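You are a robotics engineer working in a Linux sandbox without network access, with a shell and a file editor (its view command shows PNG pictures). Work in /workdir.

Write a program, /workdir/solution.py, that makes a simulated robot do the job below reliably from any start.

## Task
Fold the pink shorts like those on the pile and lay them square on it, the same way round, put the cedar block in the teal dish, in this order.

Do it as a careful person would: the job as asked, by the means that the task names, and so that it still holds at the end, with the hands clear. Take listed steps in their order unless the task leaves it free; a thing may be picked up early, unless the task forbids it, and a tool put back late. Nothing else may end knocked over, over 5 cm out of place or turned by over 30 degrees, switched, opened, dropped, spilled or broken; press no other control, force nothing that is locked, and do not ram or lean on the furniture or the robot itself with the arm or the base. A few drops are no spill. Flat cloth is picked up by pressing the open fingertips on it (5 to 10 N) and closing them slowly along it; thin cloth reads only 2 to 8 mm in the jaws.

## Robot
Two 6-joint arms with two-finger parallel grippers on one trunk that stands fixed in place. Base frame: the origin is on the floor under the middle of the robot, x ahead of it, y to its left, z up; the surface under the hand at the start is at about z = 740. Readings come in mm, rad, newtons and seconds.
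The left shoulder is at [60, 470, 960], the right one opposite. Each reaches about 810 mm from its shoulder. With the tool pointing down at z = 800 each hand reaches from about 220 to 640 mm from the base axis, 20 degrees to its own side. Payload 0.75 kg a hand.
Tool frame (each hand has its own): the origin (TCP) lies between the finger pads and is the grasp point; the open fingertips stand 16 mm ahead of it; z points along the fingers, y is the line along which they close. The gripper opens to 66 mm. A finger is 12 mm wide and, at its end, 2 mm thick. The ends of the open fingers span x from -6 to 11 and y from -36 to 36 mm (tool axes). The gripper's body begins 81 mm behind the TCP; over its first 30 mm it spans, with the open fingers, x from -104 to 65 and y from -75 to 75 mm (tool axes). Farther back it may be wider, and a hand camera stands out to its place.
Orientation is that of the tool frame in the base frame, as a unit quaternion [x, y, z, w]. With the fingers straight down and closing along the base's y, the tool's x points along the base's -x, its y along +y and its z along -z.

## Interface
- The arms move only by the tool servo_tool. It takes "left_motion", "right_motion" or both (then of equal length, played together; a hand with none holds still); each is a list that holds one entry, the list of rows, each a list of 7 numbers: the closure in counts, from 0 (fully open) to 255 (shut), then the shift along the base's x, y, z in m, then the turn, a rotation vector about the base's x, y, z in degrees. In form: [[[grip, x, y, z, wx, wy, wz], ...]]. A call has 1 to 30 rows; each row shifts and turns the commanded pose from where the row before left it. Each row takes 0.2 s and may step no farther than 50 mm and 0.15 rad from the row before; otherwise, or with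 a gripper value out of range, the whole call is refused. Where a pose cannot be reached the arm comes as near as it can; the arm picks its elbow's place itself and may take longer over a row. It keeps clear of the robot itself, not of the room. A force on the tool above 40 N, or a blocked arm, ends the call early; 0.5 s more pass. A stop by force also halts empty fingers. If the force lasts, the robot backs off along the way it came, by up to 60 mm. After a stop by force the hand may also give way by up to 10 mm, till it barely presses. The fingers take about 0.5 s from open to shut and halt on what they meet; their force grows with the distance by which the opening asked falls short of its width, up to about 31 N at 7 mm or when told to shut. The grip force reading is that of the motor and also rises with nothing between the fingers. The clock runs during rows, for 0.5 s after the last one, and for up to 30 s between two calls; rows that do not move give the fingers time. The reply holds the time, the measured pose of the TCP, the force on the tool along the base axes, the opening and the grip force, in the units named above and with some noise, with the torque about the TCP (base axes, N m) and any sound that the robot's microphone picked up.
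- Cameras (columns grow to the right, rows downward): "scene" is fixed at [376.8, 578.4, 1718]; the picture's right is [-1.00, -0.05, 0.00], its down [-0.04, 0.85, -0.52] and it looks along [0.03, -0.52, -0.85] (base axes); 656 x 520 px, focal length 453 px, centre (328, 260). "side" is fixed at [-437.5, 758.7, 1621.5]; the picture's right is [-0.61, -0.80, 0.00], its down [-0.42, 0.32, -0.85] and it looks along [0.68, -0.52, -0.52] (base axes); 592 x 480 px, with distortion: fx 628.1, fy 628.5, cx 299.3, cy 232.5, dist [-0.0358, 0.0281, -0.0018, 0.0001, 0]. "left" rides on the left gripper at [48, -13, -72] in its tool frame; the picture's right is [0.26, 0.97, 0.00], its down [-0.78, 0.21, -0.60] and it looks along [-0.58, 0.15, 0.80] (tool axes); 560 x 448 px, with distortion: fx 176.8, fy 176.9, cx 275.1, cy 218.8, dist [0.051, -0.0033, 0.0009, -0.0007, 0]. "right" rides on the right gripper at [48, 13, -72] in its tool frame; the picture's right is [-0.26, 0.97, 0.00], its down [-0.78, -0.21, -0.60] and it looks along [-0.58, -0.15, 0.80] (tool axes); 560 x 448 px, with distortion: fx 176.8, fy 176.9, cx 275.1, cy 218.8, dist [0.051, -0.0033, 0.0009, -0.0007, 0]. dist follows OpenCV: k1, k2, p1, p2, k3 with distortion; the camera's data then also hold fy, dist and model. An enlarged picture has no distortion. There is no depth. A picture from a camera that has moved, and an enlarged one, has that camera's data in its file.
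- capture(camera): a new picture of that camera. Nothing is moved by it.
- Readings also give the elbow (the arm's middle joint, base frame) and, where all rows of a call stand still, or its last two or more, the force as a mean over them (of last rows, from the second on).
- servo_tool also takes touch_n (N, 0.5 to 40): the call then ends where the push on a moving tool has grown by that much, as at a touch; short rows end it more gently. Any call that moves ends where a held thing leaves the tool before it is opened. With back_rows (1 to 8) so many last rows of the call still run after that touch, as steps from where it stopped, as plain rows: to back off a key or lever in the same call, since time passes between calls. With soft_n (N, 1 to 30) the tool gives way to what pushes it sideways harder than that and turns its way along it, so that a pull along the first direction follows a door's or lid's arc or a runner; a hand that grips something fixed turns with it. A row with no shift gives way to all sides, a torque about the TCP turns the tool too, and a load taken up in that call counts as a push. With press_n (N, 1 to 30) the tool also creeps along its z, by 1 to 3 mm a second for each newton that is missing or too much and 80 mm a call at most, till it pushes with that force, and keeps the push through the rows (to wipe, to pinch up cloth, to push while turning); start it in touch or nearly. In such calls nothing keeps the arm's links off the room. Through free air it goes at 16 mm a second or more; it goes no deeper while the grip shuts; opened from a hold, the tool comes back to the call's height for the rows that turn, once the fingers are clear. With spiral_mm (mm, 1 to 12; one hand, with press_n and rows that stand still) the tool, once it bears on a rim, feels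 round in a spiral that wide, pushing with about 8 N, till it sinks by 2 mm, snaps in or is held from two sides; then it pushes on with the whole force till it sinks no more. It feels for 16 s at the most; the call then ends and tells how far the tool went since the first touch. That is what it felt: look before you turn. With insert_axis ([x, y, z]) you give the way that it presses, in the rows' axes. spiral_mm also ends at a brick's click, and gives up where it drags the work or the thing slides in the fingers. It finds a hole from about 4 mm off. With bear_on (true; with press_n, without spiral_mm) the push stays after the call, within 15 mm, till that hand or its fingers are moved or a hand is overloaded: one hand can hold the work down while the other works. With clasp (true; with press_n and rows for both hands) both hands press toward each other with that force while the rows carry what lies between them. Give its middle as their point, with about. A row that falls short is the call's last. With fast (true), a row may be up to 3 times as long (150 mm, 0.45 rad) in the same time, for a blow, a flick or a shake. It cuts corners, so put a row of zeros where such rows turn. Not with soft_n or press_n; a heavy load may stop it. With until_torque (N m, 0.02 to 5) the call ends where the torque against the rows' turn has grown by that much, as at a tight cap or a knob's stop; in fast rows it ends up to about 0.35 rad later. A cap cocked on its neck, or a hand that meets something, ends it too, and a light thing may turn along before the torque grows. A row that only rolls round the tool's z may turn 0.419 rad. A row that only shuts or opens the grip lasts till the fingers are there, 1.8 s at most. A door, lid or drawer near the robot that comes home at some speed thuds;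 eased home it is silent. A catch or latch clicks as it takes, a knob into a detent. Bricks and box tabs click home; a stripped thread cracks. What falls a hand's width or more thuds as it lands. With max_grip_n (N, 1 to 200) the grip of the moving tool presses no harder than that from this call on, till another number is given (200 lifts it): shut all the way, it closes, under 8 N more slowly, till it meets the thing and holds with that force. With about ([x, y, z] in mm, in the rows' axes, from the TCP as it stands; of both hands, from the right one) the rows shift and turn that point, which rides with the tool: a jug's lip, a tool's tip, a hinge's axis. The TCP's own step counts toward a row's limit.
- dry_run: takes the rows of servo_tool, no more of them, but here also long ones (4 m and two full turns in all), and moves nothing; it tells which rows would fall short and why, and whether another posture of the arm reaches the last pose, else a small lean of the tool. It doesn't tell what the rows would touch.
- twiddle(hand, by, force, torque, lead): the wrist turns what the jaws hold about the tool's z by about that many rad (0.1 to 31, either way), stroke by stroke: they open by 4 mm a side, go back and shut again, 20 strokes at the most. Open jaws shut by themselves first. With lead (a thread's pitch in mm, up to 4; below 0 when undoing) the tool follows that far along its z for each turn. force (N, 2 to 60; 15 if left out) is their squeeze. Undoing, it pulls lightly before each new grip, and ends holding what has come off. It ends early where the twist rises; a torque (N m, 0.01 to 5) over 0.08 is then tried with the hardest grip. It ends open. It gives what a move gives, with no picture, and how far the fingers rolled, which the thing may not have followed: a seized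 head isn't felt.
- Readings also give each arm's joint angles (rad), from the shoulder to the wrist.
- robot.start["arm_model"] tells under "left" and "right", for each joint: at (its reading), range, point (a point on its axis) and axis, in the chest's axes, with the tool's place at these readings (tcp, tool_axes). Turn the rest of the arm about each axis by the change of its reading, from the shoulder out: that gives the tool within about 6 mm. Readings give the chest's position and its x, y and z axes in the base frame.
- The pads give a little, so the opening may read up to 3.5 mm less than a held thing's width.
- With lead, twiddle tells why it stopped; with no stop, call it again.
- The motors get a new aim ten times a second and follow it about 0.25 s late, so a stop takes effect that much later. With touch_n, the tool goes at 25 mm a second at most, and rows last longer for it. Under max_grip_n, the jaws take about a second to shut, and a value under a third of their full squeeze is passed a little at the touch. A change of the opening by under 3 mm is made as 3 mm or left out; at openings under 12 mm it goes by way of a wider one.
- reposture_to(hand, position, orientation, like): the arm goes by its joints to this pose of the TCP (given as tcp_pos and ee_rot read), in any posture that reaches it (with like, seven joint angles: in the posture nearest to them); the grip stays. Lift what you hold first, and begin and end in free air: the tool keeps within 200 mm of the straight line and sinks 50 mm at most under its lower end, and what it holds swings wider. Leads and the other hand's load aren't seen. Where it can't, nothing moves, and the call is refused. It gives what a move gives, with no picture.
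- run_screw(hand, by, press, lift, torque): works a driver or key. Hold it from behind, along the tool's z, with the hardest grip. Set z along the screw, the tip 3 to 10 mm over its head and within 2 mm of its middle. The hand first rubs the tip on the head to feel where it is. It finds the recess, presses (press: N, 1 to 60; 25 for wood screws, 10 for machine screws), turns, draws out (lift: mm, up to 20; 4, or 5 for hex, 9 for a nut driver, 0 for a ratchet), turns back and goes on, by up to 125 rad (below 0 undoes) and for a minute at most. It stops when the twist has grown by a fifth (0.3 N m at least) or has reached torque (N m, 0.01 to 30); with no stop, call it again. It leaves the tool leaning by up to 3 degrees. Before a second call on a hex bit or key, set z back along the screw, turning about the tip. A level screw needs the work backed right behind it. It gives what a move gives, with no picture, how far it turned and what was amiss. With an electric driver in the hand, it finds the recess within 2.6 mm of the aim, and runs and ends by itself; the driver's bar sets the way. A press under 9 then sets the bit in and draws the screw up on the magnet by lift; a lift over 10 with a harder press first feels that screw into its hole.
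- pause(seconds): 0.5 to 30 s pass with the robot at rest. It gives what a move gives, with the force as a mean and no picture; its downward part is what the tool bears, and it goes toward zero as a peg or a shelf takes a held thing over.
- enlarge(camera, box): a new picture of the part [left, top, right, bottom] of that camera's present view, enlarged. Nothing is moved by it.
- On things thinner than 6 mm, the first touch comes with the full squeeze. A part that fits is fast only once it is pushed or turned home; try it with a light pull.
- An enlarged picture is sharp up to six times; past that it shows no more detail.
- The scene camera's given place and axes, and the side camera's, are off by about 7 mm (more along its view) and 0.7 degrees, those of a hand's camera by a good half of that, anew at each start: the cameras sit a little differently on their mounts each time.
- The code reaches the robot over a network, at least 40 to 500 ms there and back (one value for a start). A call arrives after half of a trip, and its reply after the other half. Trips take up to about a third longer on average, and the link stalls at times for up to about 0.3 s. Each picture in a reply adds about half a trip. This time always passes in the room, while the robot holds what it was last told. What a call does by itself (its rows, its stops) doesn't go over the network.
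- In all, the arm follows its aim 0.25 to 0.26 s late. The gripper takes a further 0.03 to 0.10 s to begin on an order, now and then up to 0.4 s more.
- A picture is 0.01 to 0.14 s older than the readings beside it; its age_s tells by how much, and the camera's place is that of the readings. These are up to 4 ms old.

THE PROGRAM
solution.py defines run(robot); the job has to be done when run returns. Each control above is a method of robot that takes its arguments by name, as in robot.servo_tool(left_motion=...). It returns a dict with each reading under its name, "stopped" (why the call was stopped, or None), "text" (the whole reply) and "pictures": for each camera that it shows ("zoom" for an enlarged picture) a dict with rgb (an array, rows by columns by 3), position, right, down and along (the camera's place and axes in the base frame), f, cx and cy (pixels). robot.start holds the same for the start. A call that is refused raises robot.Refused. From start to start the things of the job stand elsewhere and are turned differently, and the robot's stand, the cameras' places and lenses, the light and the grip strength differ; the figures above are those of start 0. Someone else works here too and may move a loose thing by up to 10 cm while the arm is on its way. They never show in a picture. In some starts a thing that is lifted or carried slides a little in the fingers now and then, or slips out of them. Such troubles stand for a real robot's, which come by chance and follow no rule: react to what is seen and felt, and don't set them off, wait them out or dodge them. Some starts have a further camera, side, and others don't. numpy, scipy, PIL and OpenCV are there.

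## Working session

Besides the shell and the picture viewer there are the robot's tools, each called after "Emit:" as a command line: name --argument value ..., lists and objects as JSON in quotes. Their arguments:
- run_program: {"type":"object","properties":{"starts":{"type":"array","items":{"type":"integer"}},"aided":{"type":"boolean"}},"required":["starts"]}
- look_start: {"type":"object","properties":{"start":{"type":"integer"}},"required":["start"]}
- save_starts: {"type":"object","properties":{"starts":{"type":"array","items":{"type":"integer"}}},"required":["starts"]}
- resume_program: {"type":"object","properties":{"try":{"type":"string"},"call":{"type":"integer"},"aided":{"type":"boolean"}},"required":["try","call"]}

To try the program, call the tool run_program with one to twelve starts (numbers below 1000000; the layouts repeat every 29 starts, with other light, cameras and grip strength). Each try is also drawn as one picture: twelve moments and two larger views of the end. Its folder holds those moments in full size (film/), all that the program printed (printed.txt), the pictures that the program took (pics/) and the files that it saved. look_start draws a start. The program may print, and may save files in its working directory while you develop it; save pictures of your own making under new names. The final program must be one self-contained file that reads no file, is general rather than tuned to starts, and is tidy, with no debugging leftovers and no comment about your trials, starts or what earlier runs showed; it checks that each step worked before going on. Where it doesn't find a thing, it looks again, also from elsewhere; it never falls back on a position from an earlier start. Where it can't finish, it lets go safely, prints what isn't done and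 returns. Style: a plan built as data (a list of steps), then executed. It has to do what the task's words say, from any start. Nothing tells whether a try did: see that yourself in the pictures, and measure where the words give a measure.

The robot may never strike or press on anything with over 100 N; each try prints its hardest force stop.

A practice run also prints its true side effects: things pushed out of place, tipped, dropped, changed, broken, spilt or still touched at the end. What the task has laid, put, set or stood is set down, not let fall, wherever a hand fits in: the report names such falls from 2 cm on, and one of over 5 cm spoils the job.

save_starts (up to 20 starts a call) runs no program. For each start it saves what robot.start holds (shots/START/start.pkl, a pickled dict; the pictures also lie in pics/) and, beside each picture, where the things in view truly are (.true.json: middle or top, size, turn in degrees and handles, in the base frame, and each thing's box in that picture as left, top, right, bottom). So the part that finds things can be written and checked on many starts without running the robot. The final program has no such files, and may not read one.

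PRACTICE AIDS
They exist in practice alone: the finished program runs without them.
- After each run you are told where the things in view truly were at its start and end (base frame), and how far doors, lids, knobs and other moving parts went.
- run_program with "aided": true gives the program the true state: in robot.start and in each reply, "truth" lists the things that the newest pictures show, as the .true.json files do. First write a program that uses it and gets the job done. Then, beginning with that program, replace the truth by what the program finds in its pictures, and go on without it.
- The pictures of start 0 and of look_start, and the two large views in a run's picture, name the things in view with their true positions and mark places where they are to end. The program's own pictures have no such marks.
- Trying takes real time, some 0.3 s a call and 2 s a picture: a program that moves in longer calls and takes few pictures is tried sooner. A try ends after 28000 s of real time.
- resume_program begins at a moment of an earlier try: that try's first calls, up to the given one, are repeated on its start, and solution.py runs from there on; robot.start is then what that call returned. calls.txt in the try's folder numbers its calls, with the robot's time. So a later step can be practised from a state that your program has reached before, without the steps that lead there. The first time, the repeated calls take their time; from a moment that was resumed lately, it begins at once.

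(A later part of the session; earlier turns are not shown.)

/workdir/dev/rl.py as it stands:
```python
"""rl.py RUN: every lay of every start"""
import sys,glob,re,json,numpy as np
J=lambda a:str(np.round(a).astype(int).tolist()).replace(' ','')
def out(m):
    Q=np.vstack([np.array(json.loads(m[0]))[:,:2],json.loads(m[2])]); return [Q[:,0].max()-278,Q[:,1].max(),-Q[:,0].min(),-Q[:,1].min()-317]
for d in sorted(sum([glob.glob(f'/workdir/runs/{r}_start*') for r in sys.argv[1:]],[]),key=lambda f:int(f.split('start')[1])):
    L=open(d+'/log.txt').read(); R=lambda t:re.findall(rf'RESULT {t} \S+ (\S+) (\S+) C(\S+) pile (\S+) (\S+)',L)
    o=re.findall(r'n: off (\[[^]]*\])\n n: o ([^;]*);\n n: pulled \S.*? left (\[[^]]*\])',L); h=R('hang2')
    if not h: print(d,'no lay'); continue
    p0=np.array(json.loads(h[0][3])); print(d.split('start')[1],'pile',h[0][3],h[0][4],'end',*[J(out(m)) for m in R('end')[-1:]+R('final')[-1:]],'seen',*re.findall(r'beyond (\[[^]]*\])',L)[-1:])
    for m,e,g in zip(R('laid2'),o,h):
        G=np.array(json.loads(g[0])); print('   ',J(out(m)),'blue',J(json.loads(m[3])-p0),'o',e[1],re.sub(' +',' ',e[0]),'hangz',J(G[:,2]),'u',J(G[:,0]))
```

```bash
cd /workdir && sed -n 1,420p dev/p3.py
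```

```text
# ---------------------------------------------------------------- the job

class Failed(Exception):
    """A step that cannot be made good."""


CLOTH = TABLE + 2
NEAR_PINCH, FAR_PINCH = 62 - LENGTH, -48.0      # where the middle line is taken, in the shorts' frame
CROSS = 26 - PILE_SIZE[0]                       # where the cross line is taken
PART_STROKE, RIDGE = 36.0, 44.0                 # the first stroke there, and the length of cloth that the pinch gathers
HANG = 17 - CROSS - RIDGE                       # how far the shorts hang down from the cross line
LET_GO = 46 - PILE_SIZE[0] / 2                  # where on the pile the hands end, as the fold reaches past them
STANDOFF = np.array([12.0, 28.0])               # how far short of that they first stop
# The hands' way onto the pile: how far ahead of its end, how high, and how far pitched.
LAYING = [(201, HANG + 55, 45), (226, HANG + 20, 45), (221, HANG - 20, 45), (113, HANG / 2, 36), (20, 34, 15), (0, 22, 10)]
# Where the laid shorts are measured: the side of the pile, the stretch along it, the height of the cloth's
# silhouette as seen from within and from without, and the weight of that measure.
EDGES = [(90, (-10, 70), (20, 3), 1.0), (90, (-135, -30), (20, 3), 1.0), (-90, (-70, 90), (14, 2), 1.4),
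         (0, (60, 150), (18, 12), 1.0), (0, (-40, 50), (22, 14), 1.0)]
OUTWARD = np.arange(-60, 80)                    # how far beyond a side of the pile is looked
TRUNK = 173.0                                   # the front of the robot
LONGEST_PUSH, PILE_GYRATION = 190.0, 150.0
DISH_CLEAR = 350.0                              # how far to the left the dish leaves room for the shorts
RELAY = (410.0, 0.0)                            # where the block passes from the right hand to the left one
HOME = {LEFT: (np.array([340.0, 420.0, 1020.0]), attitude(), OPEN),
        RIGHT: (np.array([340.0, -420.0, 1020.0]), attitude(), OPEN)}
OUT_OF_VIEW = {LEFT: (np.array([215.0, 600.0, 910.0]), attitude(), OPEN),
               RIGHT: (np.array([215.0, -680.0, 910.0]), attitude(), OPEN)}


def inward(tip, yaw):
    """The upright attitude, leaning away from the robot's trunk as far as it takes to clear it."""
    return attitude(yaw, -np.clip((300 - tip[0]) / 3.5, 0, 18))


class Job:
    """Each step returns whether it has worked."""

    def __init__(self, robot):
        self.arms = Arms(robot)
        self.eyes = Eyes(robot, self.arms)
        self.viewpoint = np.array([330.0, 210.0, 1060.0])
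        self.shorts = self.work_place = self.line = self.spots = self.span = self.drawn_in = None
        self.fold_edge = self.holds = self.target = self.short = self.offset = None
        self.least_hold, self.tolerances, self.misses = 4.2, [9.0, 12.0, np.inf], 0
        self.pile = self.pile_home = self.dish = self.dish_home = self.held_at = None
        self.pile_shape = PILE

    def overlook(self):
        self.arms.move({LEFT: (self.viewpoint, attitude(), OPEN), RIGHT: (self.viewpoint * [1, -1, 1], attitude(), OPEN)})

    def change_viewpoint(self):
        self.viewpoint = self.viewpoint + [25, 0, -20]

    def survey(self):
        self.overlook()
        self.shorts = self.eyes.calibrate(SHORTS)
        if self.shorts is None:
            return False
        self.dish = self.dish_home = self.look_for(DISH, LEFT, here=True)
        self.work_place = Frame(0.75 * Frame(*self.shorts[:3]).at(NEAR_PINCH, 0)[0] + 49, 44, 6)
        return True

    # ---- sliding the dish

    def slide_dish(self, y):
        """Bear on the floor of the dish and slide it sideways to y, unless it is there already."""
        arms = self.arms
        if abs(self.dish[1] - y) > 20:
            tool = attitude(*self.pointing(LEFT, np.array([self.dish[0], min(self.dish[1], y)])))
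            dish = self.hover(LEFT, DISH, self.dish, tool)
            if dish is not None and arms.press({LEFT: (at_height(dish, TABLE + 4), tool, 30.0)}, depth=8):
                arms.move(arms.shifted([LEFT], [0, y - dish[1] + np.sign(y - dish[1]) * 6, 0]), step=15)
            arms.move(arms.lifted([LEFT], 90 * UP))
            self.dish = self.look_for(DISH, LEFT, self.dish)
        return abs(self.dish[1] - y) <= 20

    def clear_dish(self):
        return self.slide_dish(max(self.dish[1], DISH_CLEAR))

    def return_dish(self):
        return self.dish is None or self.dish_home[1] > DISH_CLEAR - 20 or self.slide_dish(self.dish_home[1])

    # ---- folding the shorts in half

    def slide(self, frames, u, aparts):
        """Bear on both halves of the flat shorts, u along them, and lead the hands from frame to frame."""
        arms = self.arms
        way = [{hand: (frame.at(u, v, CLOTH), inward(frame.at(u, abs(v)), frame.yaw))
                for hand, v in ((LEFT, left), (RIGHT, -right))} for frame, (left, right) in zip(frames, aparts)]
        arms.move({hand: (tip + 110 * UP, tool, OPEN) for hand, (tip, tool) in way[0].items()})
        slid = arms.press(way[0], depth=9)
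        if slid:
            extra = {hand: arms.aim(hand)[0] - way[0][hand][0] for hand in HANDS}
            slid = arms.move({hand: (tip + extra[hand], tool) for hand, (tip, tool) in way[1].items()}, step=14)
        arms.move(arms.shifted(HANDS, [10, 0, 50]))
        return slid

    def see_flat(self):
        self.overlook()
        self.shorts = self.eyes.sight(SHORTS, HANDS, least=0.35)
        if self.shorts is None:
            raise Failed("the flat shorts are not to be seen")
        shorts = Frame(*self.shorts[:3])
        return Frame(*shorts.at(NEAR_PINCH, 0)[:2], shorts.yaw)

    def centre_shorts(self):
        """Slide the shorts to where both hands reach their middle line."""
        shorts, goal = Frame(*self.shorts[:3]), self.work_place
        self.slide([Frame(*shorts.at(NEAR_PINCH, 0)[:2], shorts.yaw), goal], 180, [(180, 180), (184, 184)])
        now = self.see_flat()
        return abs(now.x - goal.x) < 35 and abs(now.y - goal.y) < 32 and abs(now.yaw - goal.yaw) < 8

    def join_legs(self):
        """Slide the legs inward till their inner edges meet."""
        shorts = Frame(*self.shorts[:3])
        near = Frame(*shorts.at(NEAR_PINCH, 0)[:2], shorts.yaw)
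        gaps = np.array([side * pink_extent(self.eyes.pictures, near, np.arange(-10, 11, 5), side * np.arange(130, -20, -1.5), TABLE + 4)
                         for side in (1, -1)])
        note("n:", f"gaps {gaps};")
        return self.slide([near, near], 26, [gaps + 128, (110, 110)])

    @staticmethod
    def middle_spots(near, far):
        """The hands on the middle line; the right one is canted a little, so that its fingers bear alike on both legs."""
        line = Frame(near[0], near[1], heading(far - near))
        near_tool = turn(1.0, line.u) * inward(near, line.yaw)
        far_tool = within_reach(LEFT, far - 12 * UP, attitude(line.yaw), line.v, UP, ratio=1.7, limits=(46, 18))
        return {RIGHT: (near, within_reach(RIGHT, near, near_tool, line.v, line.u, limits=(8, 3))), LEFT: (far, far_tool)}

    def take_middle(self):
        """Pinch the middle line at both ends, and raise the near end to see that both legs come with it."""
        arms, shorts = self.arms, Frame(*self.shorts[:3])
        spots = self.middle_spots(shorts.at(NEAR_PINCH, 0, CLOTH), shorts.at(FAR_PINCH, 0, CLOTH))
        arms.move({LEFT: (spots[LEFT][0] + [-70, 60, 150], spots[LEFT][1]),
                   RIGHT: (spots[RIGHT][0] + [15, -25, 130], spots[RIGHT][1])})
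        pose = self.eyes.sight(JOINED, HANDS)
        if pose is None:
            raise Failed("the shorts are not to be seen with their legs together")
        seam = JOINED.place(pose, [(u, 0, 2) for u in np.arange(FAR_PINCH, -150, -3)])
        far = seam[np.argmax(np.linalg.norm((seam - SHOULDER[LEFT])[:, :2], axis=1) < 702)]
        near = JOINED.place(pose, (NEAR_PINCH, 0, 2))
        line = Frame(near[0], near[1], heading(far - near))
        near = line.at(max(0, 228 - near[0]), find_slit(self.eyes.pictures[1], line) or 0.0, CLOTH)
        self.line = line = Frame(near[0], near[1], line.yaw)
        self.spots = self.middle_spots(near - 3 * line.v, far - 3 * line.v)
        if not arms.pinch(self.spots, depth=12):
            raise Failed("the middle line of the shorts is out of reach")
        self.span = np.linalg.norm(arms.tip(LEFT) - arms.tip(RIGHT)) + 2
        arms.move(self.carry(at_height(near + [20, 0, 0], 895), at_height(far, 785)), step=25)
        picture = self.eyes.look([RIGHT])[0]
        picture.error = self.eyes.pictures[1].error
        self.drawn_in = np.array([side * (line.local(JOINED.place(pose, (NEAR_PINCH, side * 311, 0)))[1] - pink_extent(
            [picture], line, np.arange(-35, 6, 5), side * np.arange(90, 370, 2), TABLE + 6)) for side in (1, -1)])
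        note("n:", f"retreat {self.drawn_in.round().astype(int)};")
        note("snap", "test")
        return self.drawn_in.min() >= np.clip(0.42 * self.drawn_in.max(), 26, 42) and arms.holding(HANDS)

    def spread_legs(self):
        """Lay down what was pinched, stroke each leg that came up smooth from its inner edge, and slide the legs apart."""
        arms, line = self.arms, self.line
        drawn_in = np.clip(self.drawn_in, 0, 110)
        aside = (drawn_in[1] - drawn_in[0]) / 2
        (near, near_tool), (far, far_tool) = self.spots[RIGHT], self.spots[LEFT]
        arms.move({LEFT: (far - 8 * UP, far_tool)}, step=25)
        arms.grip([LEFT], OPEN)
        arms.move(arms.lifted([LEFT], 100 * UP), {LEFT: HOME[LEFT]})
        near = near + aside * line.v
        arms.move({RIGHT: (near, within_reach(RIGHT, near, near_tool, line.u, line.v))}, step=25)
        arms.grip([RIGHT], OPEN)
        arms.move(arms.lifted([RIGHT], 110 * UP))
        for side, slack in zip((1, -1), drawn_in):
            if slack > 30:
                self.slide([line, line], 15, [(outer, 18 - side * aside)[::side] for outer in (225 - slack, 245)])
        self.slide([line, self.work_place], 26, [(125, 125), 170 + np.maximum([-aside, aside], 0)])
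        note("snap", "spread")
        self.see_flat()

    def carry(self, near, far, left_roll=0.0, right_roll=0.0, left_pitch=0.0):
        """The waypoint that holds the middle line taut from near toward far."""
        near, far = np.array(near, float), np.array(far, float)
        far = near + self.span * (far - near) / np.linalg.norm(far - near)
        now = Frame(0, 0, heading(far - near))
        turns = {LEFT: turn(-left_roll, now.u) * turn(left_pitch, now.v), RIGHT: turn(-right_roll, now.u)}
        return {hand: (tip, within_reach(hand, tip, turns[hand] * turn(now.yaw - self.line.yaw) * self.spots[hand][1], now.u, now.v))
                for hand, tip in ((LEFT, far), (RIGHT, near))}

    def halve(self):
        """Lift till the halves hang together, lay them down sideways and stroke the pinched ridge flat."""
        arms, carry = self.arms, self.carry
        near, far = (self.spots[hand][0] for hand in (RIGHT, LEFT))
        start = np.array([(255, -200, 1003), (565, -85, 940)], float)
        end = np.array([(255, 178, TABLE + 14), (620, 205, TABLE + 14)], float)
        arms.move(carry(at_height(near + [20, 0, 0], 920), at_height(far, 880)),
                  carry(at_height(near + [25, 0, 0], 1045), at_height(far, 975), 22),
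                  carry(*(start + [0, 0, 35]), 45, 20), step=35)
        note("snap", "hang")
        if not arms.holding(HANDS):
            raise Failed("the shorts slipped from the fingers")
        way = [carry(*(start + share * (end - start)), *turns) for share, *turns in
               ((0, 45, 20, 0), (0.3, 38, 20, 11), (0.6, 28, 15, 20), (0.85, 22, 0, 22), (1, 20, 0, 22))]
        if not arms.move(*way, step=44):
            arms.move(way[-1], step=30)
        if max(arms.tip(hand)[2] for hand in HANDS) > TABLE + 60:
            raise Failed("the halved shorts cannot be laid down")
        arms.grip(HANDS, 22.0)
        arms.move(carry(*(end + [[0, 45, 2], [0, 32, 6]]), 20, 0, 22), step=20)
        arms.move(arms.lifted(HANDS, [0, -15, 110]))
        return True

    def see_halved(self):
        """Find the halved shorts: with the fixed cameras, as their raised edges mislead the near ones of the hands."""
        self.arms.travel(HOME)
        self.arms.travel(OUT_OF_VIEW)
        self.shorts = self.eyes.sight(HALVED, [], least=0.4)
        self.arms.travel(HOME)
        if self.shorts is None:
            self.overlook()
            self.shorts = self.eyes.sight(HALVED, HANDS)
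        return self.shorts is not None

    # ---- sliding the pile

    def see_pile(self, near):
        """Look down on the pile; once the shorts lie on it, they show where it is."""
        for aside in ([-10, 0], [50, 60], [20, -80]):
            self.arms.move({RIGHT: (np.array([*np.add([near.x, near.y], aside), 1080.0]), attitude(), OPEN)})
            pose = self.eyes.sight(self.pile_shape, [RIGHT], least=0.4)
            if pose is not None:
                self.pile = Frame(*pose)
                return
        raise Failed("the pile is not to be seen")

    def push(self, end, contact, outward):
        """Push the pile to the frame end with the shut fingers, low on the place contact of the side that faces outward."""
        arms, pile = self.arms, self.pile
        normal = turn(outward).apply([1.0, 0.0, 0.0])[:2]

        def point(share, clear, height):
            frame = Frame(*(np.array([pile.x, pile.y, pile.yaw]) * (1 - share) + np.array([end.x, end.y, end.yaw]) * share))
            tip = frame.at(*(contact + clear * normal), height)
            tool = attitude(frame.yaw + abs(outward), 12 if outward < 0 else -12)
            tool = turn(np.clip((300 - tip[0]) / 3.5, 0, 18), frame.v) * tool
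            return {RIGHT: (tip, within_reach(RIGHT, tip, tool, frame.v, frame.u), 0.0)}

        level = TABLE + 6
        height = level + (6 if outward > 0 else -3)
        going = arms.move(point(0, 46, height + 150), point(0, 42, height + 20), point(0, 28, height), step=40)
        for share, clear in ((0, 18), (1 / 3, -5), (2 / 3, -5), (1, -5)):
            z = arms.tip(RIGHT)[2]
            going = going and z < height + 17
            height = np.clip(height + 0.6 * (level - z), z - 10, level + 15)
            going = going and arms.move(point(share, clear, height), step=20)
        away = turn(end.yaw + outward).apply([1.0, 0.0, 0.0])
        arms.move(arms.lifted([RIGHT], 25 * away + 10 * UP), arms.lifted([RIGHT], 40 * away + 150 * UP))
        self.see_pile(end)

    def push_aside(self, goal):
        """One push toward goal, on the place of the pile's side that also turns it as needed."""
        pile = self.pile
        way = np.array([goal.x - pile.x, goal.y - pile.y, goal.yaw - pile.yaw])
        way /= np.ceil(abs(way[1]) / LONGEST_PUSH)
        middle = Frame(0, 0, pile.yaw + way[2] / 2)
        ahead, across = middle.local(way)
        ahead, side = np.clip(ahead, *np.array([-0.45, 0.45]) * abs(across)), -np.sign(across)
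        end = Frame(*Frame(pile.x, pile.y, middle.yaw).at(ahead, across)[:2], pile.yaw + way[2])
        u = (PILE_GYRATION ** 2 * np.radians(way[2]) + side * 155 * ahead) / across
        u = np.clip(u, max(-85, 250 - pile.at(0, side * 155)[0]), 90 if side > 0 else 40)
        v = 170.0 if side > 0 else -10 + np.interp(u, PILE.corners[[0, -1, -2], 0], PILE.corners[[0, -1, -2], 1])
        note("n:", f"shove {np.round([pile.x, pile.y, pile.yaw], 1)} way {way.round(1)} u {u:.0f};")
        self.push(end, np.array([u, v]), 90 * side)

    def move_pile(self, goal, least_x=0.0):
        """Push till the pile is at goal and all of it beyond least_x; only a zigzag takes it away from the robot."""
        for _ in range(7):
            pile, shape = self.pile, self.pile_shape
            beside, beyond = abs(goal.y - pile.y), max(0, pile.x - goal.x)
            if np.hypot(beside, 1.3 * beyond) < 22:
                if shape.place([pile.x, pile.y, pile.yaw], shape.corners)[:, 0].min() > least_x:
                    return True
                self.push_aside(Frame(pile.x + 15, pile.y + 55, goal.yaw))
            elif beside > min(beyond, 22):
                self.push_aside(goal)
            else:
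                note("n:", f"back {beyond:.0f};")
                self.push(Frame(*pile.at(-beyond, 0)[:2], pile.yaw), np.array([163.0, 12.0]), 0)
        return False

    def fetch_pile(self):
        """Slide the pile to where both hands reach over it."""
        self.see_pile(Frame(360, -460, 0))
        home = self.pile_home = self.pile_home or self.pile
        x = min(392, home.x + 0.25 * abs(home.y + 200))
        goal = Frame(x, 0, np.interp(x, [358, 392], [4, 10]))
        clear = goal.local(HALVED.place(self.shorts, HALVED.points))[:, 1].min() - 14 - PILE_SIZE[1] / 2
        goal.y = np.clip(clear / goal.v[1], -250, -200)
        note("goal", [goal.x, goal.y, goal.yaw])
        return self.move_pile(goal)

    def return_pile(self):
        """Slide the pile back, leaving a gap between it and the robot's trunk."""
        home = self.pile_home
        if home is None:
            return True
        self.move_pile(Frame(np.clip(TRUNK + 162, home.x, home.x + 26), home.y, home.yaw), TRUNK + 7)
        return np.hypot(self.pile.x - home.x, self.pile.y - home.y) < 45 and abs(self.pile.yaw - home.yaw) < 25

    # ---- folding the shorts across, onto the pile

    @staticmethod
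    def across(frame, tips, pitch=0.0):
        """The waypoint with both hands on a line across the frame, closing along its u."""
        tilt = turn(-pitch, frame.v)
        return {hand: (tip, within_reach(hand, tip, tilt * tool, frame.v, tilt.apply(frame.u), ratio=1.5))
                for hand, tool, tip in zip(HANDS, (attitude(frame.yaw - 90, 36), attitude(frame.yaw + 90)), tips)}

    def see_cross_line(self):
        """Find the line on which the halved shorts are to fold, and the two places on it that the hands will hold."""
        if not self.see_halved():
            return False
        shorts = Frame(*self.shorts[:3])
        self.fold_edge = shorts.local(HALVED.place(self.shorts, [(0, 0, 0), (CROSS, -17, 0)]))[:, 1]
        slant = np.clip(self.fold_edge.max() / 7 - 2, -4, 1)         # swings the hem out to the pile's width
        self.line = Frame(*shorts.at(CROSS, 0)[:2], shorts.yaw + slant)
        self.holds = np.array([self.fold_edge[1] - 54, -240.0])
        return True

    def on_cross_line(self, z, pitch=0.0):
        return self.across(self.line, self.line.at(np.zeros(2), self.holds, z), pitch)

    def take_across(self):
        """Pinch the cross line with each hand that is still empty, and raise it to feel that both layers are held."""
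        arms, line, spots = self.arms, self.line, self.on_cross_line(CLOTH)
        tip = spots[RIGHT][0]
        spots[RIGHT] = (tip, within_reach(RIGHT, tip, attitude(line.yaw + 90), line.u, line.v, ratio=9))
        empty = [arms.opening[hand] > 0 for hand in HANDS]
        if not arms.pinch({hand: spots[hand] for hand in compress(HANDS, empty)}, depth=10, first=PART_STROKE):
            raise Failed("the cross line of the shorts is out of reach")
        self.holds = np.where(empty, line.local([arms.tip(hand) for hand in HANDS])[:, 1] + [-1.5, 1.5], self.holds)
        arms.move(self.on_cross_line(785), step=25)
        note("snap", "test2")
        return arms.holding(HANDS, self.least_hold)

    def loosen(self):
        """Lower the cross line again; a hand that holds too little lets go, to pinch farther in."""
        arms = self.arms
        weak = [not arms.holding([hand], self.least_hold) for hand in HANDS]
        arms.move(self.on_cross_line(CLOTH + 2), step=25)
        arms.grip(compress(HANDS, weak), OPEN)
        arms.move(arms.lifted(compress(HANDS, weak), 60 * UP))
        self.holds = self.holds + np.multiply(weak, [-14, 14])
        self.least_hold -= 1.2

    def raise_across(self):
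        """Lift the cross line till both ends of the shorts hang down from it."""
        self.arms.move(self.on_cross_line(800), self.on_cross_line(1090 - RIDGE, 25), step=35)
        self.target, self.short = self.pile, STANDOFF
        self.holds = self.holds + (PILE_SIZE[1] - self.fold_edge.max()) / 2 + 1
        if not self.arms.holding(HANDS):
            raise Failed("the shorts slipped from the fingers")
        return True

    def over_pile(self, ahead, height, pitch, left_higher=0.0, opening=0.0):
        """The waypoint with the hands this far ahead of the end of their way, and this high over the pile."""
        tips = self.target.at(LET_GO + self.short + ahead, self.holds, PILE_TOP + height) + np.outer([left_higher, 0], UP)
        return {hand: (*point, opening) for hand, point in self.across(self.target, tips, pitch).items()}

    def way_left(self, frame):
        return frame.local([self.arms.tip(hand) for hand in HANDS])[:, 0] - LET_GO

    def scan_side(self, scene, colour, side, stretch, heights):
        """Strips that run outward over one side of the pile: their places along it, and what the picture shows on them."""
        frame, half = Frame(self.pile.x, self.pile.y, self.pile.yaw + side), PILE_SIZE[abs(side) // 90 % 2] / 2
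        z = PILE_TOP + np.interp(frame.local(scene.place)[0] - half, (-60, 60), heights)
        strips = np.arange(*stretch, 3)
        return strips, evidence([scene], frame.at(*np.meshgrid(half + OUTWARD, strips), z), colour)

    def follow_pile(self):
        """Allow for it if the shorts have dragged the top of the pile along."""
        blue = self.scan_side(self.eyes.look(())[0], "blue", 180, (-140, 111), (-2, -15))[1][:, OUTWARD > -35].cumsum(1)
        ends = OUTWARD[OUTWARD > -35][blue.argmax(1)][blue.max(1) > 12] + 4
        if len(ends) >= 8 and np.median(ends) > 11:
            dragged = 0.85 * np.median(ends)
            note("n:", f"dragged {dragged:.0f};")
            self.pile = Frame(*self.pile.at(-dragged, 0)[:2], self.pile.yaw)
            self.pile_home = Frame(*self.pile_home.at(-dragged / 2, 0)[:2], self.pile_home.yaw)

    def see_offset(self):
        """The shift along u and v and the turn (rad) by which the held shorts lie off the pile.

        Their near edge is hidden, but the hands that hold it tell where it is.
        """
        scene = self.eyes.look(())[0]
        rows = [(1, 0, -v, way + 2) for v, way in zip(self.holds, self.way_left(self.pile))] + [(0, 0.5, 0, 0)]
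        for side, stretch, heights, weight in EDGES:
            strips, seen = self.scan_side(scene, "pink", side, stretch, heights)
            ends = seen.cumsum(1).argmax(1)
            in_sight = np.mean([(strip[end + 6:end + 36] < 0).any() for strip, end in zip(seen, ends)])
            best = np.argsort(ends)[-2]
            if in_sight > 0.6 or OUTWARD[ends[best]] > 0:
                rows.append(weight * np.array([*turn(side).apply([1, 0, 0])[:2], -strips[best], OUTWARD[ends[best]] + 4]))
        rows = np.array(rows)
        note("n:", f"off {rows[:, 3].round().astype(int) - 4}")
        return np.linalg.lstsq(rows[:, :3], rows[:, 3], rcond=None)[0]

    def lay_on_pile(self):
        """Draw the hanging shorts over the pile from its far edge, and pull them on till they lie on it."""
        arms, over = self.arms, self.over_pile
        arms.move(*(over(*point) for point in LAYING[:2]), step=35)
        note("snap", "hang2")
        arms.move(*(over(*point) for point in LAYING[2:]), step=30)
        if not arms.holding(HANDS):
            raise Failed("the shorts slipped from the fingers")
        self.follow_pile()
        for pulls_left in range(7, -1, -1):
            ahead, left, angle = self.offset = self.see_offset()
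            note("n:", f"o {ahead:.0f} {left:.0f} {np.degrees(angle):.1f};")
            lacks = np.clip(np.minimum(ahead - angle * self.holds, self.way_left(self.pile) + 18), 0, 14)
            if lacks.max() < 3 or not pulls_left:
                break
```

```bash
cd /workdir && sed -n 420,650p dev/p3.py
```

```text
                break
            self.short = self.short - lacks
            arms.move(over(*LAYING[-1]), step=12)
        note("n:", f"pulled {-self.short.round()} left {self.way_left(self.pile).round()} aside {left:.0f};")
        note("snap", "laid2")
        self.short = self.way_left(self.target)
        return max(abs(ahead), abs(left)) + 100 * abs(angle) < self.tolerances.pop(0)

    def take_back(self):
        """Peel the shorts off the pile again, and shift the way of the hands by as much as they lay off."""
        self.arms.move(*(self.over_pile(*point) for point in LAYING[-2::-1]), step=30)
        ahead, left, angle = 0.9 * self.offset
        self.target = Frame(*self.target.at(-ahead, -left)[:2], self.target.yaw - np.degrees(angle))
        self.short = self.short + STANDOFF

    def let_go(self):
        """Open the fingers, draw them out of the fold and pat it flat."""
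        arms, over = self.arms, self.over_pile
        arms.move(over(0, 22, 10), over(0, 22, 10, 0, 20))
        back = np.clip((300 - min(arms.tip(hand)[0] for hand in HANDS)) / 3, 0, 16)     # keeps the hands off the trunk
        arms.move(over(-14, 26, 7, 12, OPEN), over(-22, 46, 2, 20, OPEN), over(-40, 70, -2 - back / 2, 20, OPEN), step=10)
        arms.move(over(-52, 52 + back / 2, -6 - back, 14, OPEN), over(-52, 15 + back / 2, -6 - back, 0, OPEN), step=20)
        arms.move({**arms.lifted([LEFT], [0, 20, 100]), **arms.lifted([RIGHT], 100 * UP)})
        return True

    def see_packet(self):
        """Trace the outline of the folded shorts: it tells how they lie, and from now on where the pile is."""
        pile = self.pile
        self.arms.travel({LEFT: HOME[LEFT], RIGHT: (np.array([pile.x - 45, pile.y + 10, 1100.0]), attitude(4, -3), OPEN)})
        note("snap", "end")
        pictures, top = self.eyes.look([RIGHT]), PILE_TOP + 14
        rays = [Frame(pile.x, pile.y, angle) for angle in range(360, 0, -6)]
        corners = pile.local([ray.at(0, pink_extent(pictures, ray, np.arange(-4, 5, 2), np.arange(70.0, 270.0), top)) for ray in rays])
        self.pile_shape = Shape("pink", raised(corners, top - TABLE), top - TABLE - 6, PILE.yaws)
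        beyond = np.array([corners.max(0), -corners.min(0)]) - PILE_SIZE / 2
        note("n:", f"beyond {beyond.round().ravel()};")
        if beyond.max() > 15 or beyond.min() < -25:
            print(f"The folded shorts seem to lie up to {np.abs(beyond).max():.0f} mm off the pile's edges.")
        return beyond.min() > -70

    # ---- the block

    def look_for(self, shape, hand, near=None, here=False):
        """Find a small thing with this hand's camera, from above where it was last seen or else from the hand's side."""
        side = np.sign(SHOULDER[hand][1])
        views = [(470, 400 * side, 1020), (430, 150 * side, 1050), (480, 560 * side, 980)]
        first = [self.arms.aim(hand)[0]] if here else [] if near is None else [(min(near[0] - 60, 520), near[1], 960)]
        for view in first + views:
            self.arms.travel({hand: reachable(hand, np.array(view, float), attitude())})
            pose = self.eyes.find(shape, self.eyes.look([hand]))
            if pose is not None:
                return pose
        raise Failed(f"the {shape.colour} thing is not to be seen")

    @staticmethod
    def block_grasp(hand, block, least_lean):
        """The fingertips' spot, yaw and lean for the best grip on the block: across its width, else along its length."""
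        turns = np.concatenate([np.arange(-32, 33, 8), 90 + np.arange(-6, 7, 6)])
        turns, leans, short = np.reshape(np.meshgrid(np.append(turns, turns + 180), np.arange(least_lean, 49, 3.0), [0, 12]), (3, -1))
        yaws = (block[2] + turns + 180) % 360 - 180
        tools = np.array([attitude(yaw, lean).as_matrix() for yaw, lean in zip(yaws, leans)])
        ahead = np.stack([np.cos(np.radians(yaws)), np.sin(np.radians(yaws)), 0 * yaws], -1)
        spots = at_height(block, TABLE + 8) + (leans / 10 - short)[:, None] * ahead
        space = np.minimum(room(hand, spots, tools), room(hand, spots + 60 * UP, tools))
        askew, lengthwise = np.abs((turns + 45) % 90 - 45), np.abs(turns % 180 - 90) < 45
        cost = np.maximum(leans, 2 * leans - 36) + 1.5 * askew + 90 * lengthwise + 3 * short + 3 * np.maximum(0, 8 - space)
        cost[(space < -14) | (np.abs(yaws - heading(block[:2] - SHOULDER[hand][:2])) > 110)] = np.inf
        best = cost.argmin()
        if np.isinf(cost[best]):
            raise Failed("the block is out of reach")
        return spots[best], yaws[best], leans[best]

    @staticmethod
    def pointing(hand, spot, least_lean=0.0):
        """The yaw and lean with which this hand reaches out to a spot on the table."""
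        yaw, tip = heading(spot[:2] - SHOULDER[hand][:2]), at_height(spot, TABLE + 30)
        return yaw, next((lean for lean in np.arange(least_lean, 49, 3) if room(hand, tip, attitude(yaw, lean).as_matrix()) > 8), 48)

    def hover(self, hand, shape, pose, tool, height=110):
        """Bring the hand over a small thing and look again; returns where it is now, or None if it has been moved."""
        tip = at_height(pose, TABLE + height) + 60 * tool.apply(-UP) * [1, 1, 0]
        self.arms.move({hand: (tip, tool)})
        pictures = self.eyes.look([hand])
        seen = self.eyes.find(shape, pictures, near=(*pose[:2], 160))
        if seen is None or np.linalg.norm(seen[:2] - pose[:2]) > 25:
            return None
        self.eyes.correct_hands(pictures)
        return seen

    def take_block(self, hand, block, least_lean):
        """Grip the block; returns the lean of the hand if it holds it, else None."""
        arms = self.arms
        arms.grip([hand], OPEN)
        _, first_yaw, lean = self.block_grasp(hand, block, least_lean)
        block = self.hover(hand, BLOCK, block, attitude(first_yaw, lean))
        if block is None:
            return None
        spot, yaw, lean = self.block_grasp(hand, block, least_lean)
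        tool = attitude(yaw, lean)
        if abs(yaw - first_yaw) > 30 and self.hover(hand, BLOCK, block, tool) is None:
            return None
        spot = spot + tool.apply([0, (0, 3, -3)[self.misses % 3], 0])
        above = {hand: (spot + 32 * UP, tool)}
        arms.move({hand: (spot + 80 * UP, tool)}, above)
        lower = arms.settle(above)[hand][0] - (32 + 0.5 * (arms.tip(hand)[2] - above[hand][0][2])) * UP
        if arms.move({hand: (lower, tool)}, step=12) and TABLE + 15 < arms.tip(hand)[2] < TABLE + 22:
            arms.move(arms.shifted([hand], -min(arms.tip(hand)[2] - spot[2], 14) * UP), step=12)
        if arms.tip(hand)[2] < TABLE + 18:
            if arms.grip([hand], 0.0, max_grip_n=25) and arms.holding([hand], 16):
                self.held_at = arms.tip(hand)[2] - TABLE
                return lean
        self.misses += 1
        arms.grip([hand], OPEN)
        arms.move(arms.shifted([hand], 90 * UP))
        return None

    def set_block(self, hand, spot, tool):
        """Set the block down on the spot, unless it slips out on the way there."""
        arms = self.arms
        above = {hand: (spot + (self.held_at + 35) * UP + 6 * tool.apply(UP) * [1, 1, 0], tool)}
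        arrived = arms.holding([hand], 16) and (arms.move(above) or arms.holding([hand], 16) and arms.move(above, step=20))
        if not arms.holding([hand], 16):
            arms.move(arms.lifted([hand], 60 * UP))
            return
        if not arrived:
            raise Failed("the block cannot be brought to its place")
        arms.move({hand: (arms.settle(above)[hand][0] - 37 * UP, tool)}, step=12)
        opening = min(OPEN, max(54, arms.width(hand) + 16))
        if not arms.grip([hand], opening):
            arms.grip([hand], opening)
        arms.move(arms.shifted([hand], 60 * UP - 40 * tool.apply(UP)))

    def deliver_block(self):
        """The right hand brings the block to the middle of the table, the left one takes it on to the dish."""
        arms, block = self.arms, None
        for _ in range(8):
            hand = RIGHT if block is None or block[1] < -130 else LEFT
            arms.travel({other: HOME[other] for other in HANDS if other != hand})
            block = self.look_for(BLOCK, hand, block)
            if np.abs(Frame(*self.dish).local(block)).max() < 38:
                return True
            if hand != (RIGHT if block[1] < -130 else LEFT):
                continue
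            lean = self.take_block(hand, block, 15.0 if hand == RIGHT else self.pointing(LEFT, self.dish)[1])
            if lean is None:
                continue
            arms.move(arms.shifted([hand], 50 * UP))
            if hand == RIGHT:
                corner = self.pile.at(PILE_SIZE[0] / 2 + 55, PILE_SIZE[1] / 2 + 55, TABLE + 58)
                if block[1] < corner[1] and arms.holding([hand], 16):
                    tool = attitude(self.pointing(hand, corner)[0], min(lean, 24))
                    arms.move({hand: (corner, within_reach(hand, corner, tool, turn(25).apply([0, 1, 0]), UP))})
                spot, tool = at_height(RELAY, TABLE), attitude(88, lean)
            else:
                if arms.holding([hand], 16):
                    dish = self.hover(hand, DISH, self.dish, attitude(*self.pointing(hand, self.dish, min(lean, 24))), 60)
                    self.dish = self.look_for(DISH, hand, self.dish) if dish is None else dish
                spot, tool = at_height(self.dish, TABLE + 4), attitude(*self.pointing(hand, self.dish, lean))
            self.set_block(hand, spot, tool)
            block = arms.tip(hand)
        return False

    # ---- ending

    def clear_hands(self):
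        """Lower what is still held, let go of it, and take the hands away."""
        arms = self.arms
        full = [hand for hand in HANDS if arms.opening[hand] == 0 and arms.holding([hand])]
        if full:
            arms.move({hand: reachable(hand, at_height(arms.aim(hand)[0], TABLE + 12), arms.aim(hand)[1]) for hand in full}, touch_n=25)
            arms.grip(full, OPEN)
        arms.move({hand: arms.lifted([hand], max(0, 900 - arms.tip(hand)[2]) * UP)[hand] for hand in HANDS})
        arms.travel(HOME)


def attempt(job, name, step, remedies):
    """Try a step up to three times; if it can't be done, let go and tell why."""
    note("step", step.__name__)
    try:
        for tries_left in (2, 1, 0):
            if step():
                return True
            if tries_left:
                for remedy in remedies:
                    remedy()
        raise Failed("three tries did not do it")
    except (Failed, job.arms.robot.Refused) as trouble:
        print(f"Could not {name}: {trouble}.")
        note("snap", "failed")
        job.clear_hands()
        return False


def run(robot):
    job = Job(robot)
    note("job", job)
    plan = [    # what is to be done, the step that does it and checks it, and what is done before it is tried again
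        ("find the shorts and the dish", job.survey, [job.change_viewpoint]),
        ("slide the dish aside if it is in the way", job.clear_dish, []),
        ("slide the shorts within reach of both hands", job.centre_shorts, []),
        ("bring the legs together", job.join_legs, [job.see_flat]),
        ("take the shorts by their middle line", job.take_middle, [job.spread_legs, job.join_legs]),
        ("fold the shorts in half", job.halve, []),
        ("find the halved shorts", job.see_halved, [job.change_viewpoint]),
        ("slide the pile within reach of both hands", job.fetch_pile, []),
        ("find the cross line of the shorts", job.see_cross_line, []),
        ("take the shorts by their cross line", job.take_across, [job.loosen]),
        ("fold the shorts across", job.raise_across, []),
        ("lay the shorts square on the pile", job.lay_on_pile, [job.take_back]),
        ("let go of the shorts", job.let_go, []),
        ("check the folded shorts", job.see_packet, []),
        ("slide the pile back to its place", job.return_pile, []),
        ("slide the dish back to its place", job.return_dish, []),
        ("put the block in the dish", job.deliver_block, []),
    ]
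    undone, stuck = [], False
    for name, step, remedies in plan:
        puts_back = step in (job.return_pile, job.return_dish)      # these are done whatever went before
        if (stuck and not puts_back) or not attempt(job, name, step, remedies):
            undone.append(name)
            stuck = stuck or not puts_back
    note("snap", "final")
    job.clear_hands()
    if undone:
        print("Not done: " + "; ".join(undone) + ".")
```

```bash
cd /workdir && python3 dev/rl.py 040 2>&1 | tail -40; cat dev/harness.py | head -120
```

```text
232 pile [365,-211] 3.0 end [-6,-2,-12,5] [-4,-2,-10,7] seen [-8.  4.  2.  0.]
    [-9,-4,-39,7] blue [0,0] o 1 -10 1.0 [ 8 0 -4 -12 -7 16 -11 -10] hangz [67,63,18,30,17] u [263,283,295,345,302]
    [-5,-3,-28,5] blue [-2,0] o 0 -5 -1.2 [ 10 -3 -4 -6 -6 11 -7 -11] hangz [60,56,9,25,21] u [275,286,300,342,322]
233 pile [389,-198] 9.0 end [-10,4,-8,1] [-10,3,-7,3] seen [-7. 15. -3. -2.]
    [-11,4,-40,1] blue [0,0] o -2 -4 2.5 [ 0 -2 -4 -3 -1 -18 -9] hangz [64,37,23,24,29] u [240,265,308,348,337]
238 pile [386,-220] 8.0 end [7,-2,0,1] [8,-10,1,7] seen [ 2. -1.  4. -3.]
    [5,-26,-27,19] blue [-2,-1] o 1 -28 -0.5 [ -1 -11 -4 -38 -29 39 0 1] hangz [68,77,-2,41,18] u [277,282,323,372,369]
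    [6,-3,-27,1] blue [-3,-1] o 1 -4 -1.0 [ 0 -13 -4 -15 -6 0 0 4] hangz [64,72,-2,38,21] u [281,290,323,363,348]
/workdir/runs/040_start241 no lay
245 pile [372,-211] 7.0 end [-4,3,-5,9] [-6,-2,-6,15] seen [-4.  2.  0.  3.]
    [-3,3,-36,8] blue [-1,0] o -1 -5 1.2 [ 2 -6 -4 -13 -4 -12 -4] hangz [74,58,18,28,25] u [275,280,289,343,320]
247 pile [394,-223] 7.0 end [2,3,-11,2] [2,0,-10,6] seen [-6.  1. -3.  1.]
    [1,-22,-37,22] blue [-2,0] o 1 -25 -1.1 [ -2 -3 -4 -27 -27 39 -2 -3] hangz [38,50,5,26,15] u [268,299,275,352,338]
    [2,-2,-29,2] blue [-4,-1] o -0 -6 0.1 [ -3 -6 -4 -13 -10 3 -4 -4] hangz [40,47,-2,26,23] u [262,286,293,351,336]
249 pile [397,-209] 9.0 end [3,4,-7,0] [4,1,-8,2] seen [-3.  8. -2. -6.]
    [-3,-18,-40,12] blue [-1,0] o -0 -13 1.4 [ 0 -8 -4 -12 -12 25 -5 -6] hangz [63,37,5,21,13] u [252,256,307,357,344]
    [4,-6,-48,0] blue [-3,-1] o 1 -2 -0.2 [ 2 -8 -4 2 -1 7 -3 -3] hangz [58,33,0,20,18] u [256,246,314,353,355]
251 pile [379,-204] 11.0 end [-1,-13,-19,-10] [-2,-15,-18,-6] seen [ -3.  -8.  -5. -10.]
    [-4,-14,-39,-10] blue [-2,0] o 2 1 -0.3 [ 1 -6 -4 -11 -9 -14 -2 -1] hangz [67,39,21,36,26] u [265,285,297,356,351]
252 pile [367,-220] 7.0 end [-3,-2,-21,-2] [-4,-4,-20,3] seen [-1.  5. -3. -3.]
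    [-11,-7,-47,1] blue [0,0] o -0 -6 2.4 [ 0 0 -4 -12 -5 4 -11 -11] hangz [63,30,39,40,41] u [273,295,329,372,356]
    [-4,-6,-43,-3] blue [0,0] o 3 -1 0.0 [ 6 -2 -4 -2 -1 -3 -6] hangz [65,32,37,35,42] u [277,290,322,355,348]
255 pile [394,-199] 9.0 end [1,-2,-15,-10] [0,-5,-14,-7] seen [-1. -1.  3. -7.]
    [-1,-3,-28,-10] blue [-2,-1] o 1 -1 0.3 [ -2 -7 -4 -12 -7 -10 -4 -2] hangz [77,44,10,17,3] u [239,262,293,348,326]
257 pile [389,-215] 8.0 end [8,9,-16,2] [5,8,-17,3] seen [ 1. 14.  8.  4.]
    [8,-9,-46,16] blue [-1,0] o -1 -18 1.2 [ -5 -4 -4 -15 27] hangz [81,72,1,12,0] u [259,288,277,342,322]
    [8,8,-47,3] blue [-3,0] o -1 -2 -2.6 [-4 -5 -4 4 7] hangz [83,75,0,13,6] u [268,288,281,333,312]
258 pile [402,-200] 10.0 end [6,7,-7,-1] [9,6,-5,4] seen [-2.  9. -2. -6.]
    [2,-6,-40,9] blue [-2,0] o 1 -13 -0.8 [ 1 -2 -4 -17 -21 16 -2 -7] hangz [51,51,3,31,19] u [257,282,295,354,362]
    [5,5,-42,-2] blue [-4,-1] o 1 -3 -0.9 [ 3 -4 -4 -8 -8 2 -2 -8] hangz [48,51,-1,30,17] u [279,291,303,351,348]
"""logging only"""
import os,sys,time,pickle,numpy as np,json
START=int(os.getcwd().split('start')[-1].split('_')[0])
LOG=open('log.txt','w'); T0=time.time(); truth={}; ST={}
def log(*a): LOG.write(' '.join(map(str,a))+'\n'); LOG.flush()
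def I(a,n=0): return str((np.round(np.array(a,float),n) if n else np.round(np.array(a,float)).astype(int)).tolist()).replace(' ','')
class Wrap:
    def __init__(s,r): s._r=r; s.start=r.start; s.Refused=r.Refused; s.n=0; s.take(r.start)
    def take(s,r):
        for t in r.get('truth') or []: truth.setdefault(t['name'],{}).update(t)
    def __getattr__(s,k):
        f=getattr(s._r,k)
        def call(**kw):
            r=f(**kw); s.n+=1; s.take(r)
            if k=='servo_tool':
                a=ST['job'].arms; fr=sys._getframe(1)
                while fr.f_code.co_name in('move','grip','<genexpr>'): fr=fr.f_back
                o=[]
                for h in('left','right'):
                    if h+'_motion' in kw:
                        from scipy.spatial.transform import Rotation as R
                        tip=np.array(r[h+'_tcp_pos'])+R.from_quat(r[h+'_ee_rot']).apply([0,0,16])
                        Q=R.from_quat(r[h+'_ee_rot']); o.append(f"{h[0]}{I(a.true(h,(tip,Q))[0])} e{I(tip-a.sent[h][0])} F{I(r[h+'_contact_force'])} w={r[h+'_grip_width']} g={r[h+'_grasp_force']} M{I(r[h+'_torque'],2)} a{I((Q*a.sent[h][1].inv()).as_rotvec(degrees=True),1)} tilt={np.degrees(np.arcsin(a.true(h,(tip,Q))[1].apply([0,1,0])[2])):.1f}")
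                x=' | '.join(l[:200] for l in r['text'].split('\n') if ': [' not in l and not l.startswith(('t:','left_g','right_g','stopped','stops so')))
                log(s.n,f"{fr.f_code.co_name}:{fr.f_lineno} t={r['t']}",*o,('!! '+(r['stopped'] or '')[:80]+x) if r['stopped'] or x else '')
            return r
        return call
def install(m,robot):
    w=Wrap(robot); names={id(v):k for k,v in vars(m).items() if type(v).__name__=='Shape'}
    def note(kind,*a):
        if kind=='job': ST['job']=a[0]
        elif kind=='find':
            shape,pose,match,share,P=a; e=ST['job'].eyes.errors; n=names.get(id(shape),'PACKET'); t=''
            tn={'PILE':'folded blue shorts','PACKET':'folded blue shorts','BLOCK':'cedar block','DISH':'teal dish'}.get(n)
            if tn and 'centre' in truth.get(tn,{}): t='err'+I([*(pose[:2]-truth[tn]['centre'][:2]),(pose[2]-truth[tn]['yaw']+45)%90-45],1)
            log(' FIND',n,I(pose,1),t,round(float(match),2),round(float(share),2),*[p.camera[0]+I(p.error-e[p.camera]-ST['job'].arms.joint_error(p.camera),1)+'off'+I(p.error[3:]) for p in P if p.camera in('left','right')])
        elif kind=='snap':
            for c in ('scene',)+(('right',) if a[0] in('end','test','failed','test2','hang2','pressed','shut') else ()): w.capture(camera=c)
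            t=truth.get('pink shorts')
            if t:
                log(' SNAP',a[0],w.n,I(t['own_corners']),I(t['neck']),t['top_z'])
                b=truth.get('folded blue shorts')
                if a[0] in('end','hang2','laid2','final') and b:
                    F=m.Frame(*b['centre'][:2],b['yaw']+90); P=np.array(t['own_corners']+[t['neck']]); q=F.local(P)+[139,-158.5]
                    log(' RESULT',a[0],'HR,HL,WL,WR,S',I(np.c_[q,P[:,2]-772]),t['top_z']-772,'C'+I(F.local(np.array(t['corners']))+[139,-158.5]),'pile',I(b['centre'][:2]),b['yaw']+90)
            pickle.dump((ST['job'].eyes.errors,truth,ST['job'].pile),open('state.pkl','wb')) if 0 else None
            json.dump(dict(errors={k:v.tolist() for k,v in ST.get('cal',{}).items()},truth=truth,pile=ST['job'].pile and [ST['job'].pile.x,ST['job'].pile.y,ST['job'].pile.yaw]),open('state.json','w'))
        elif kind=='truth':
            w.capture(camera='scene'); t=truth['pink shorts']; return np.array(t['own_corners']+[t['neck']])
        elif kind=='step':
            log('STEP',a[0],f'W={time.time()-T0:.0f}')
            if a[0]=='clear_dish':
                j=ST['job']; t=truth.get('pink shorts'); ST['cal']={k:v+(j.arms.joint_error(k) if k in m.HANDS else 0) for k,v in j.eyes.errors.items()}
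                log(' CAL',I(j.shorts,1),t and I(j.shorts[:2]-t['neck'][:2]),*[k+I(v,1) for k,v in ST['cal'].items()],I(list(j.arms.offsets.values()),1))
            if a[0]=='fetch_pile': note('snap','halved')
        else: log(' '+kind,*[I(x,1) if not isinstance(x,str) else x for x in a])
    m.note=note; m.print=lambda *a:(log('PRINT',*a),print(*a))
    return w
```

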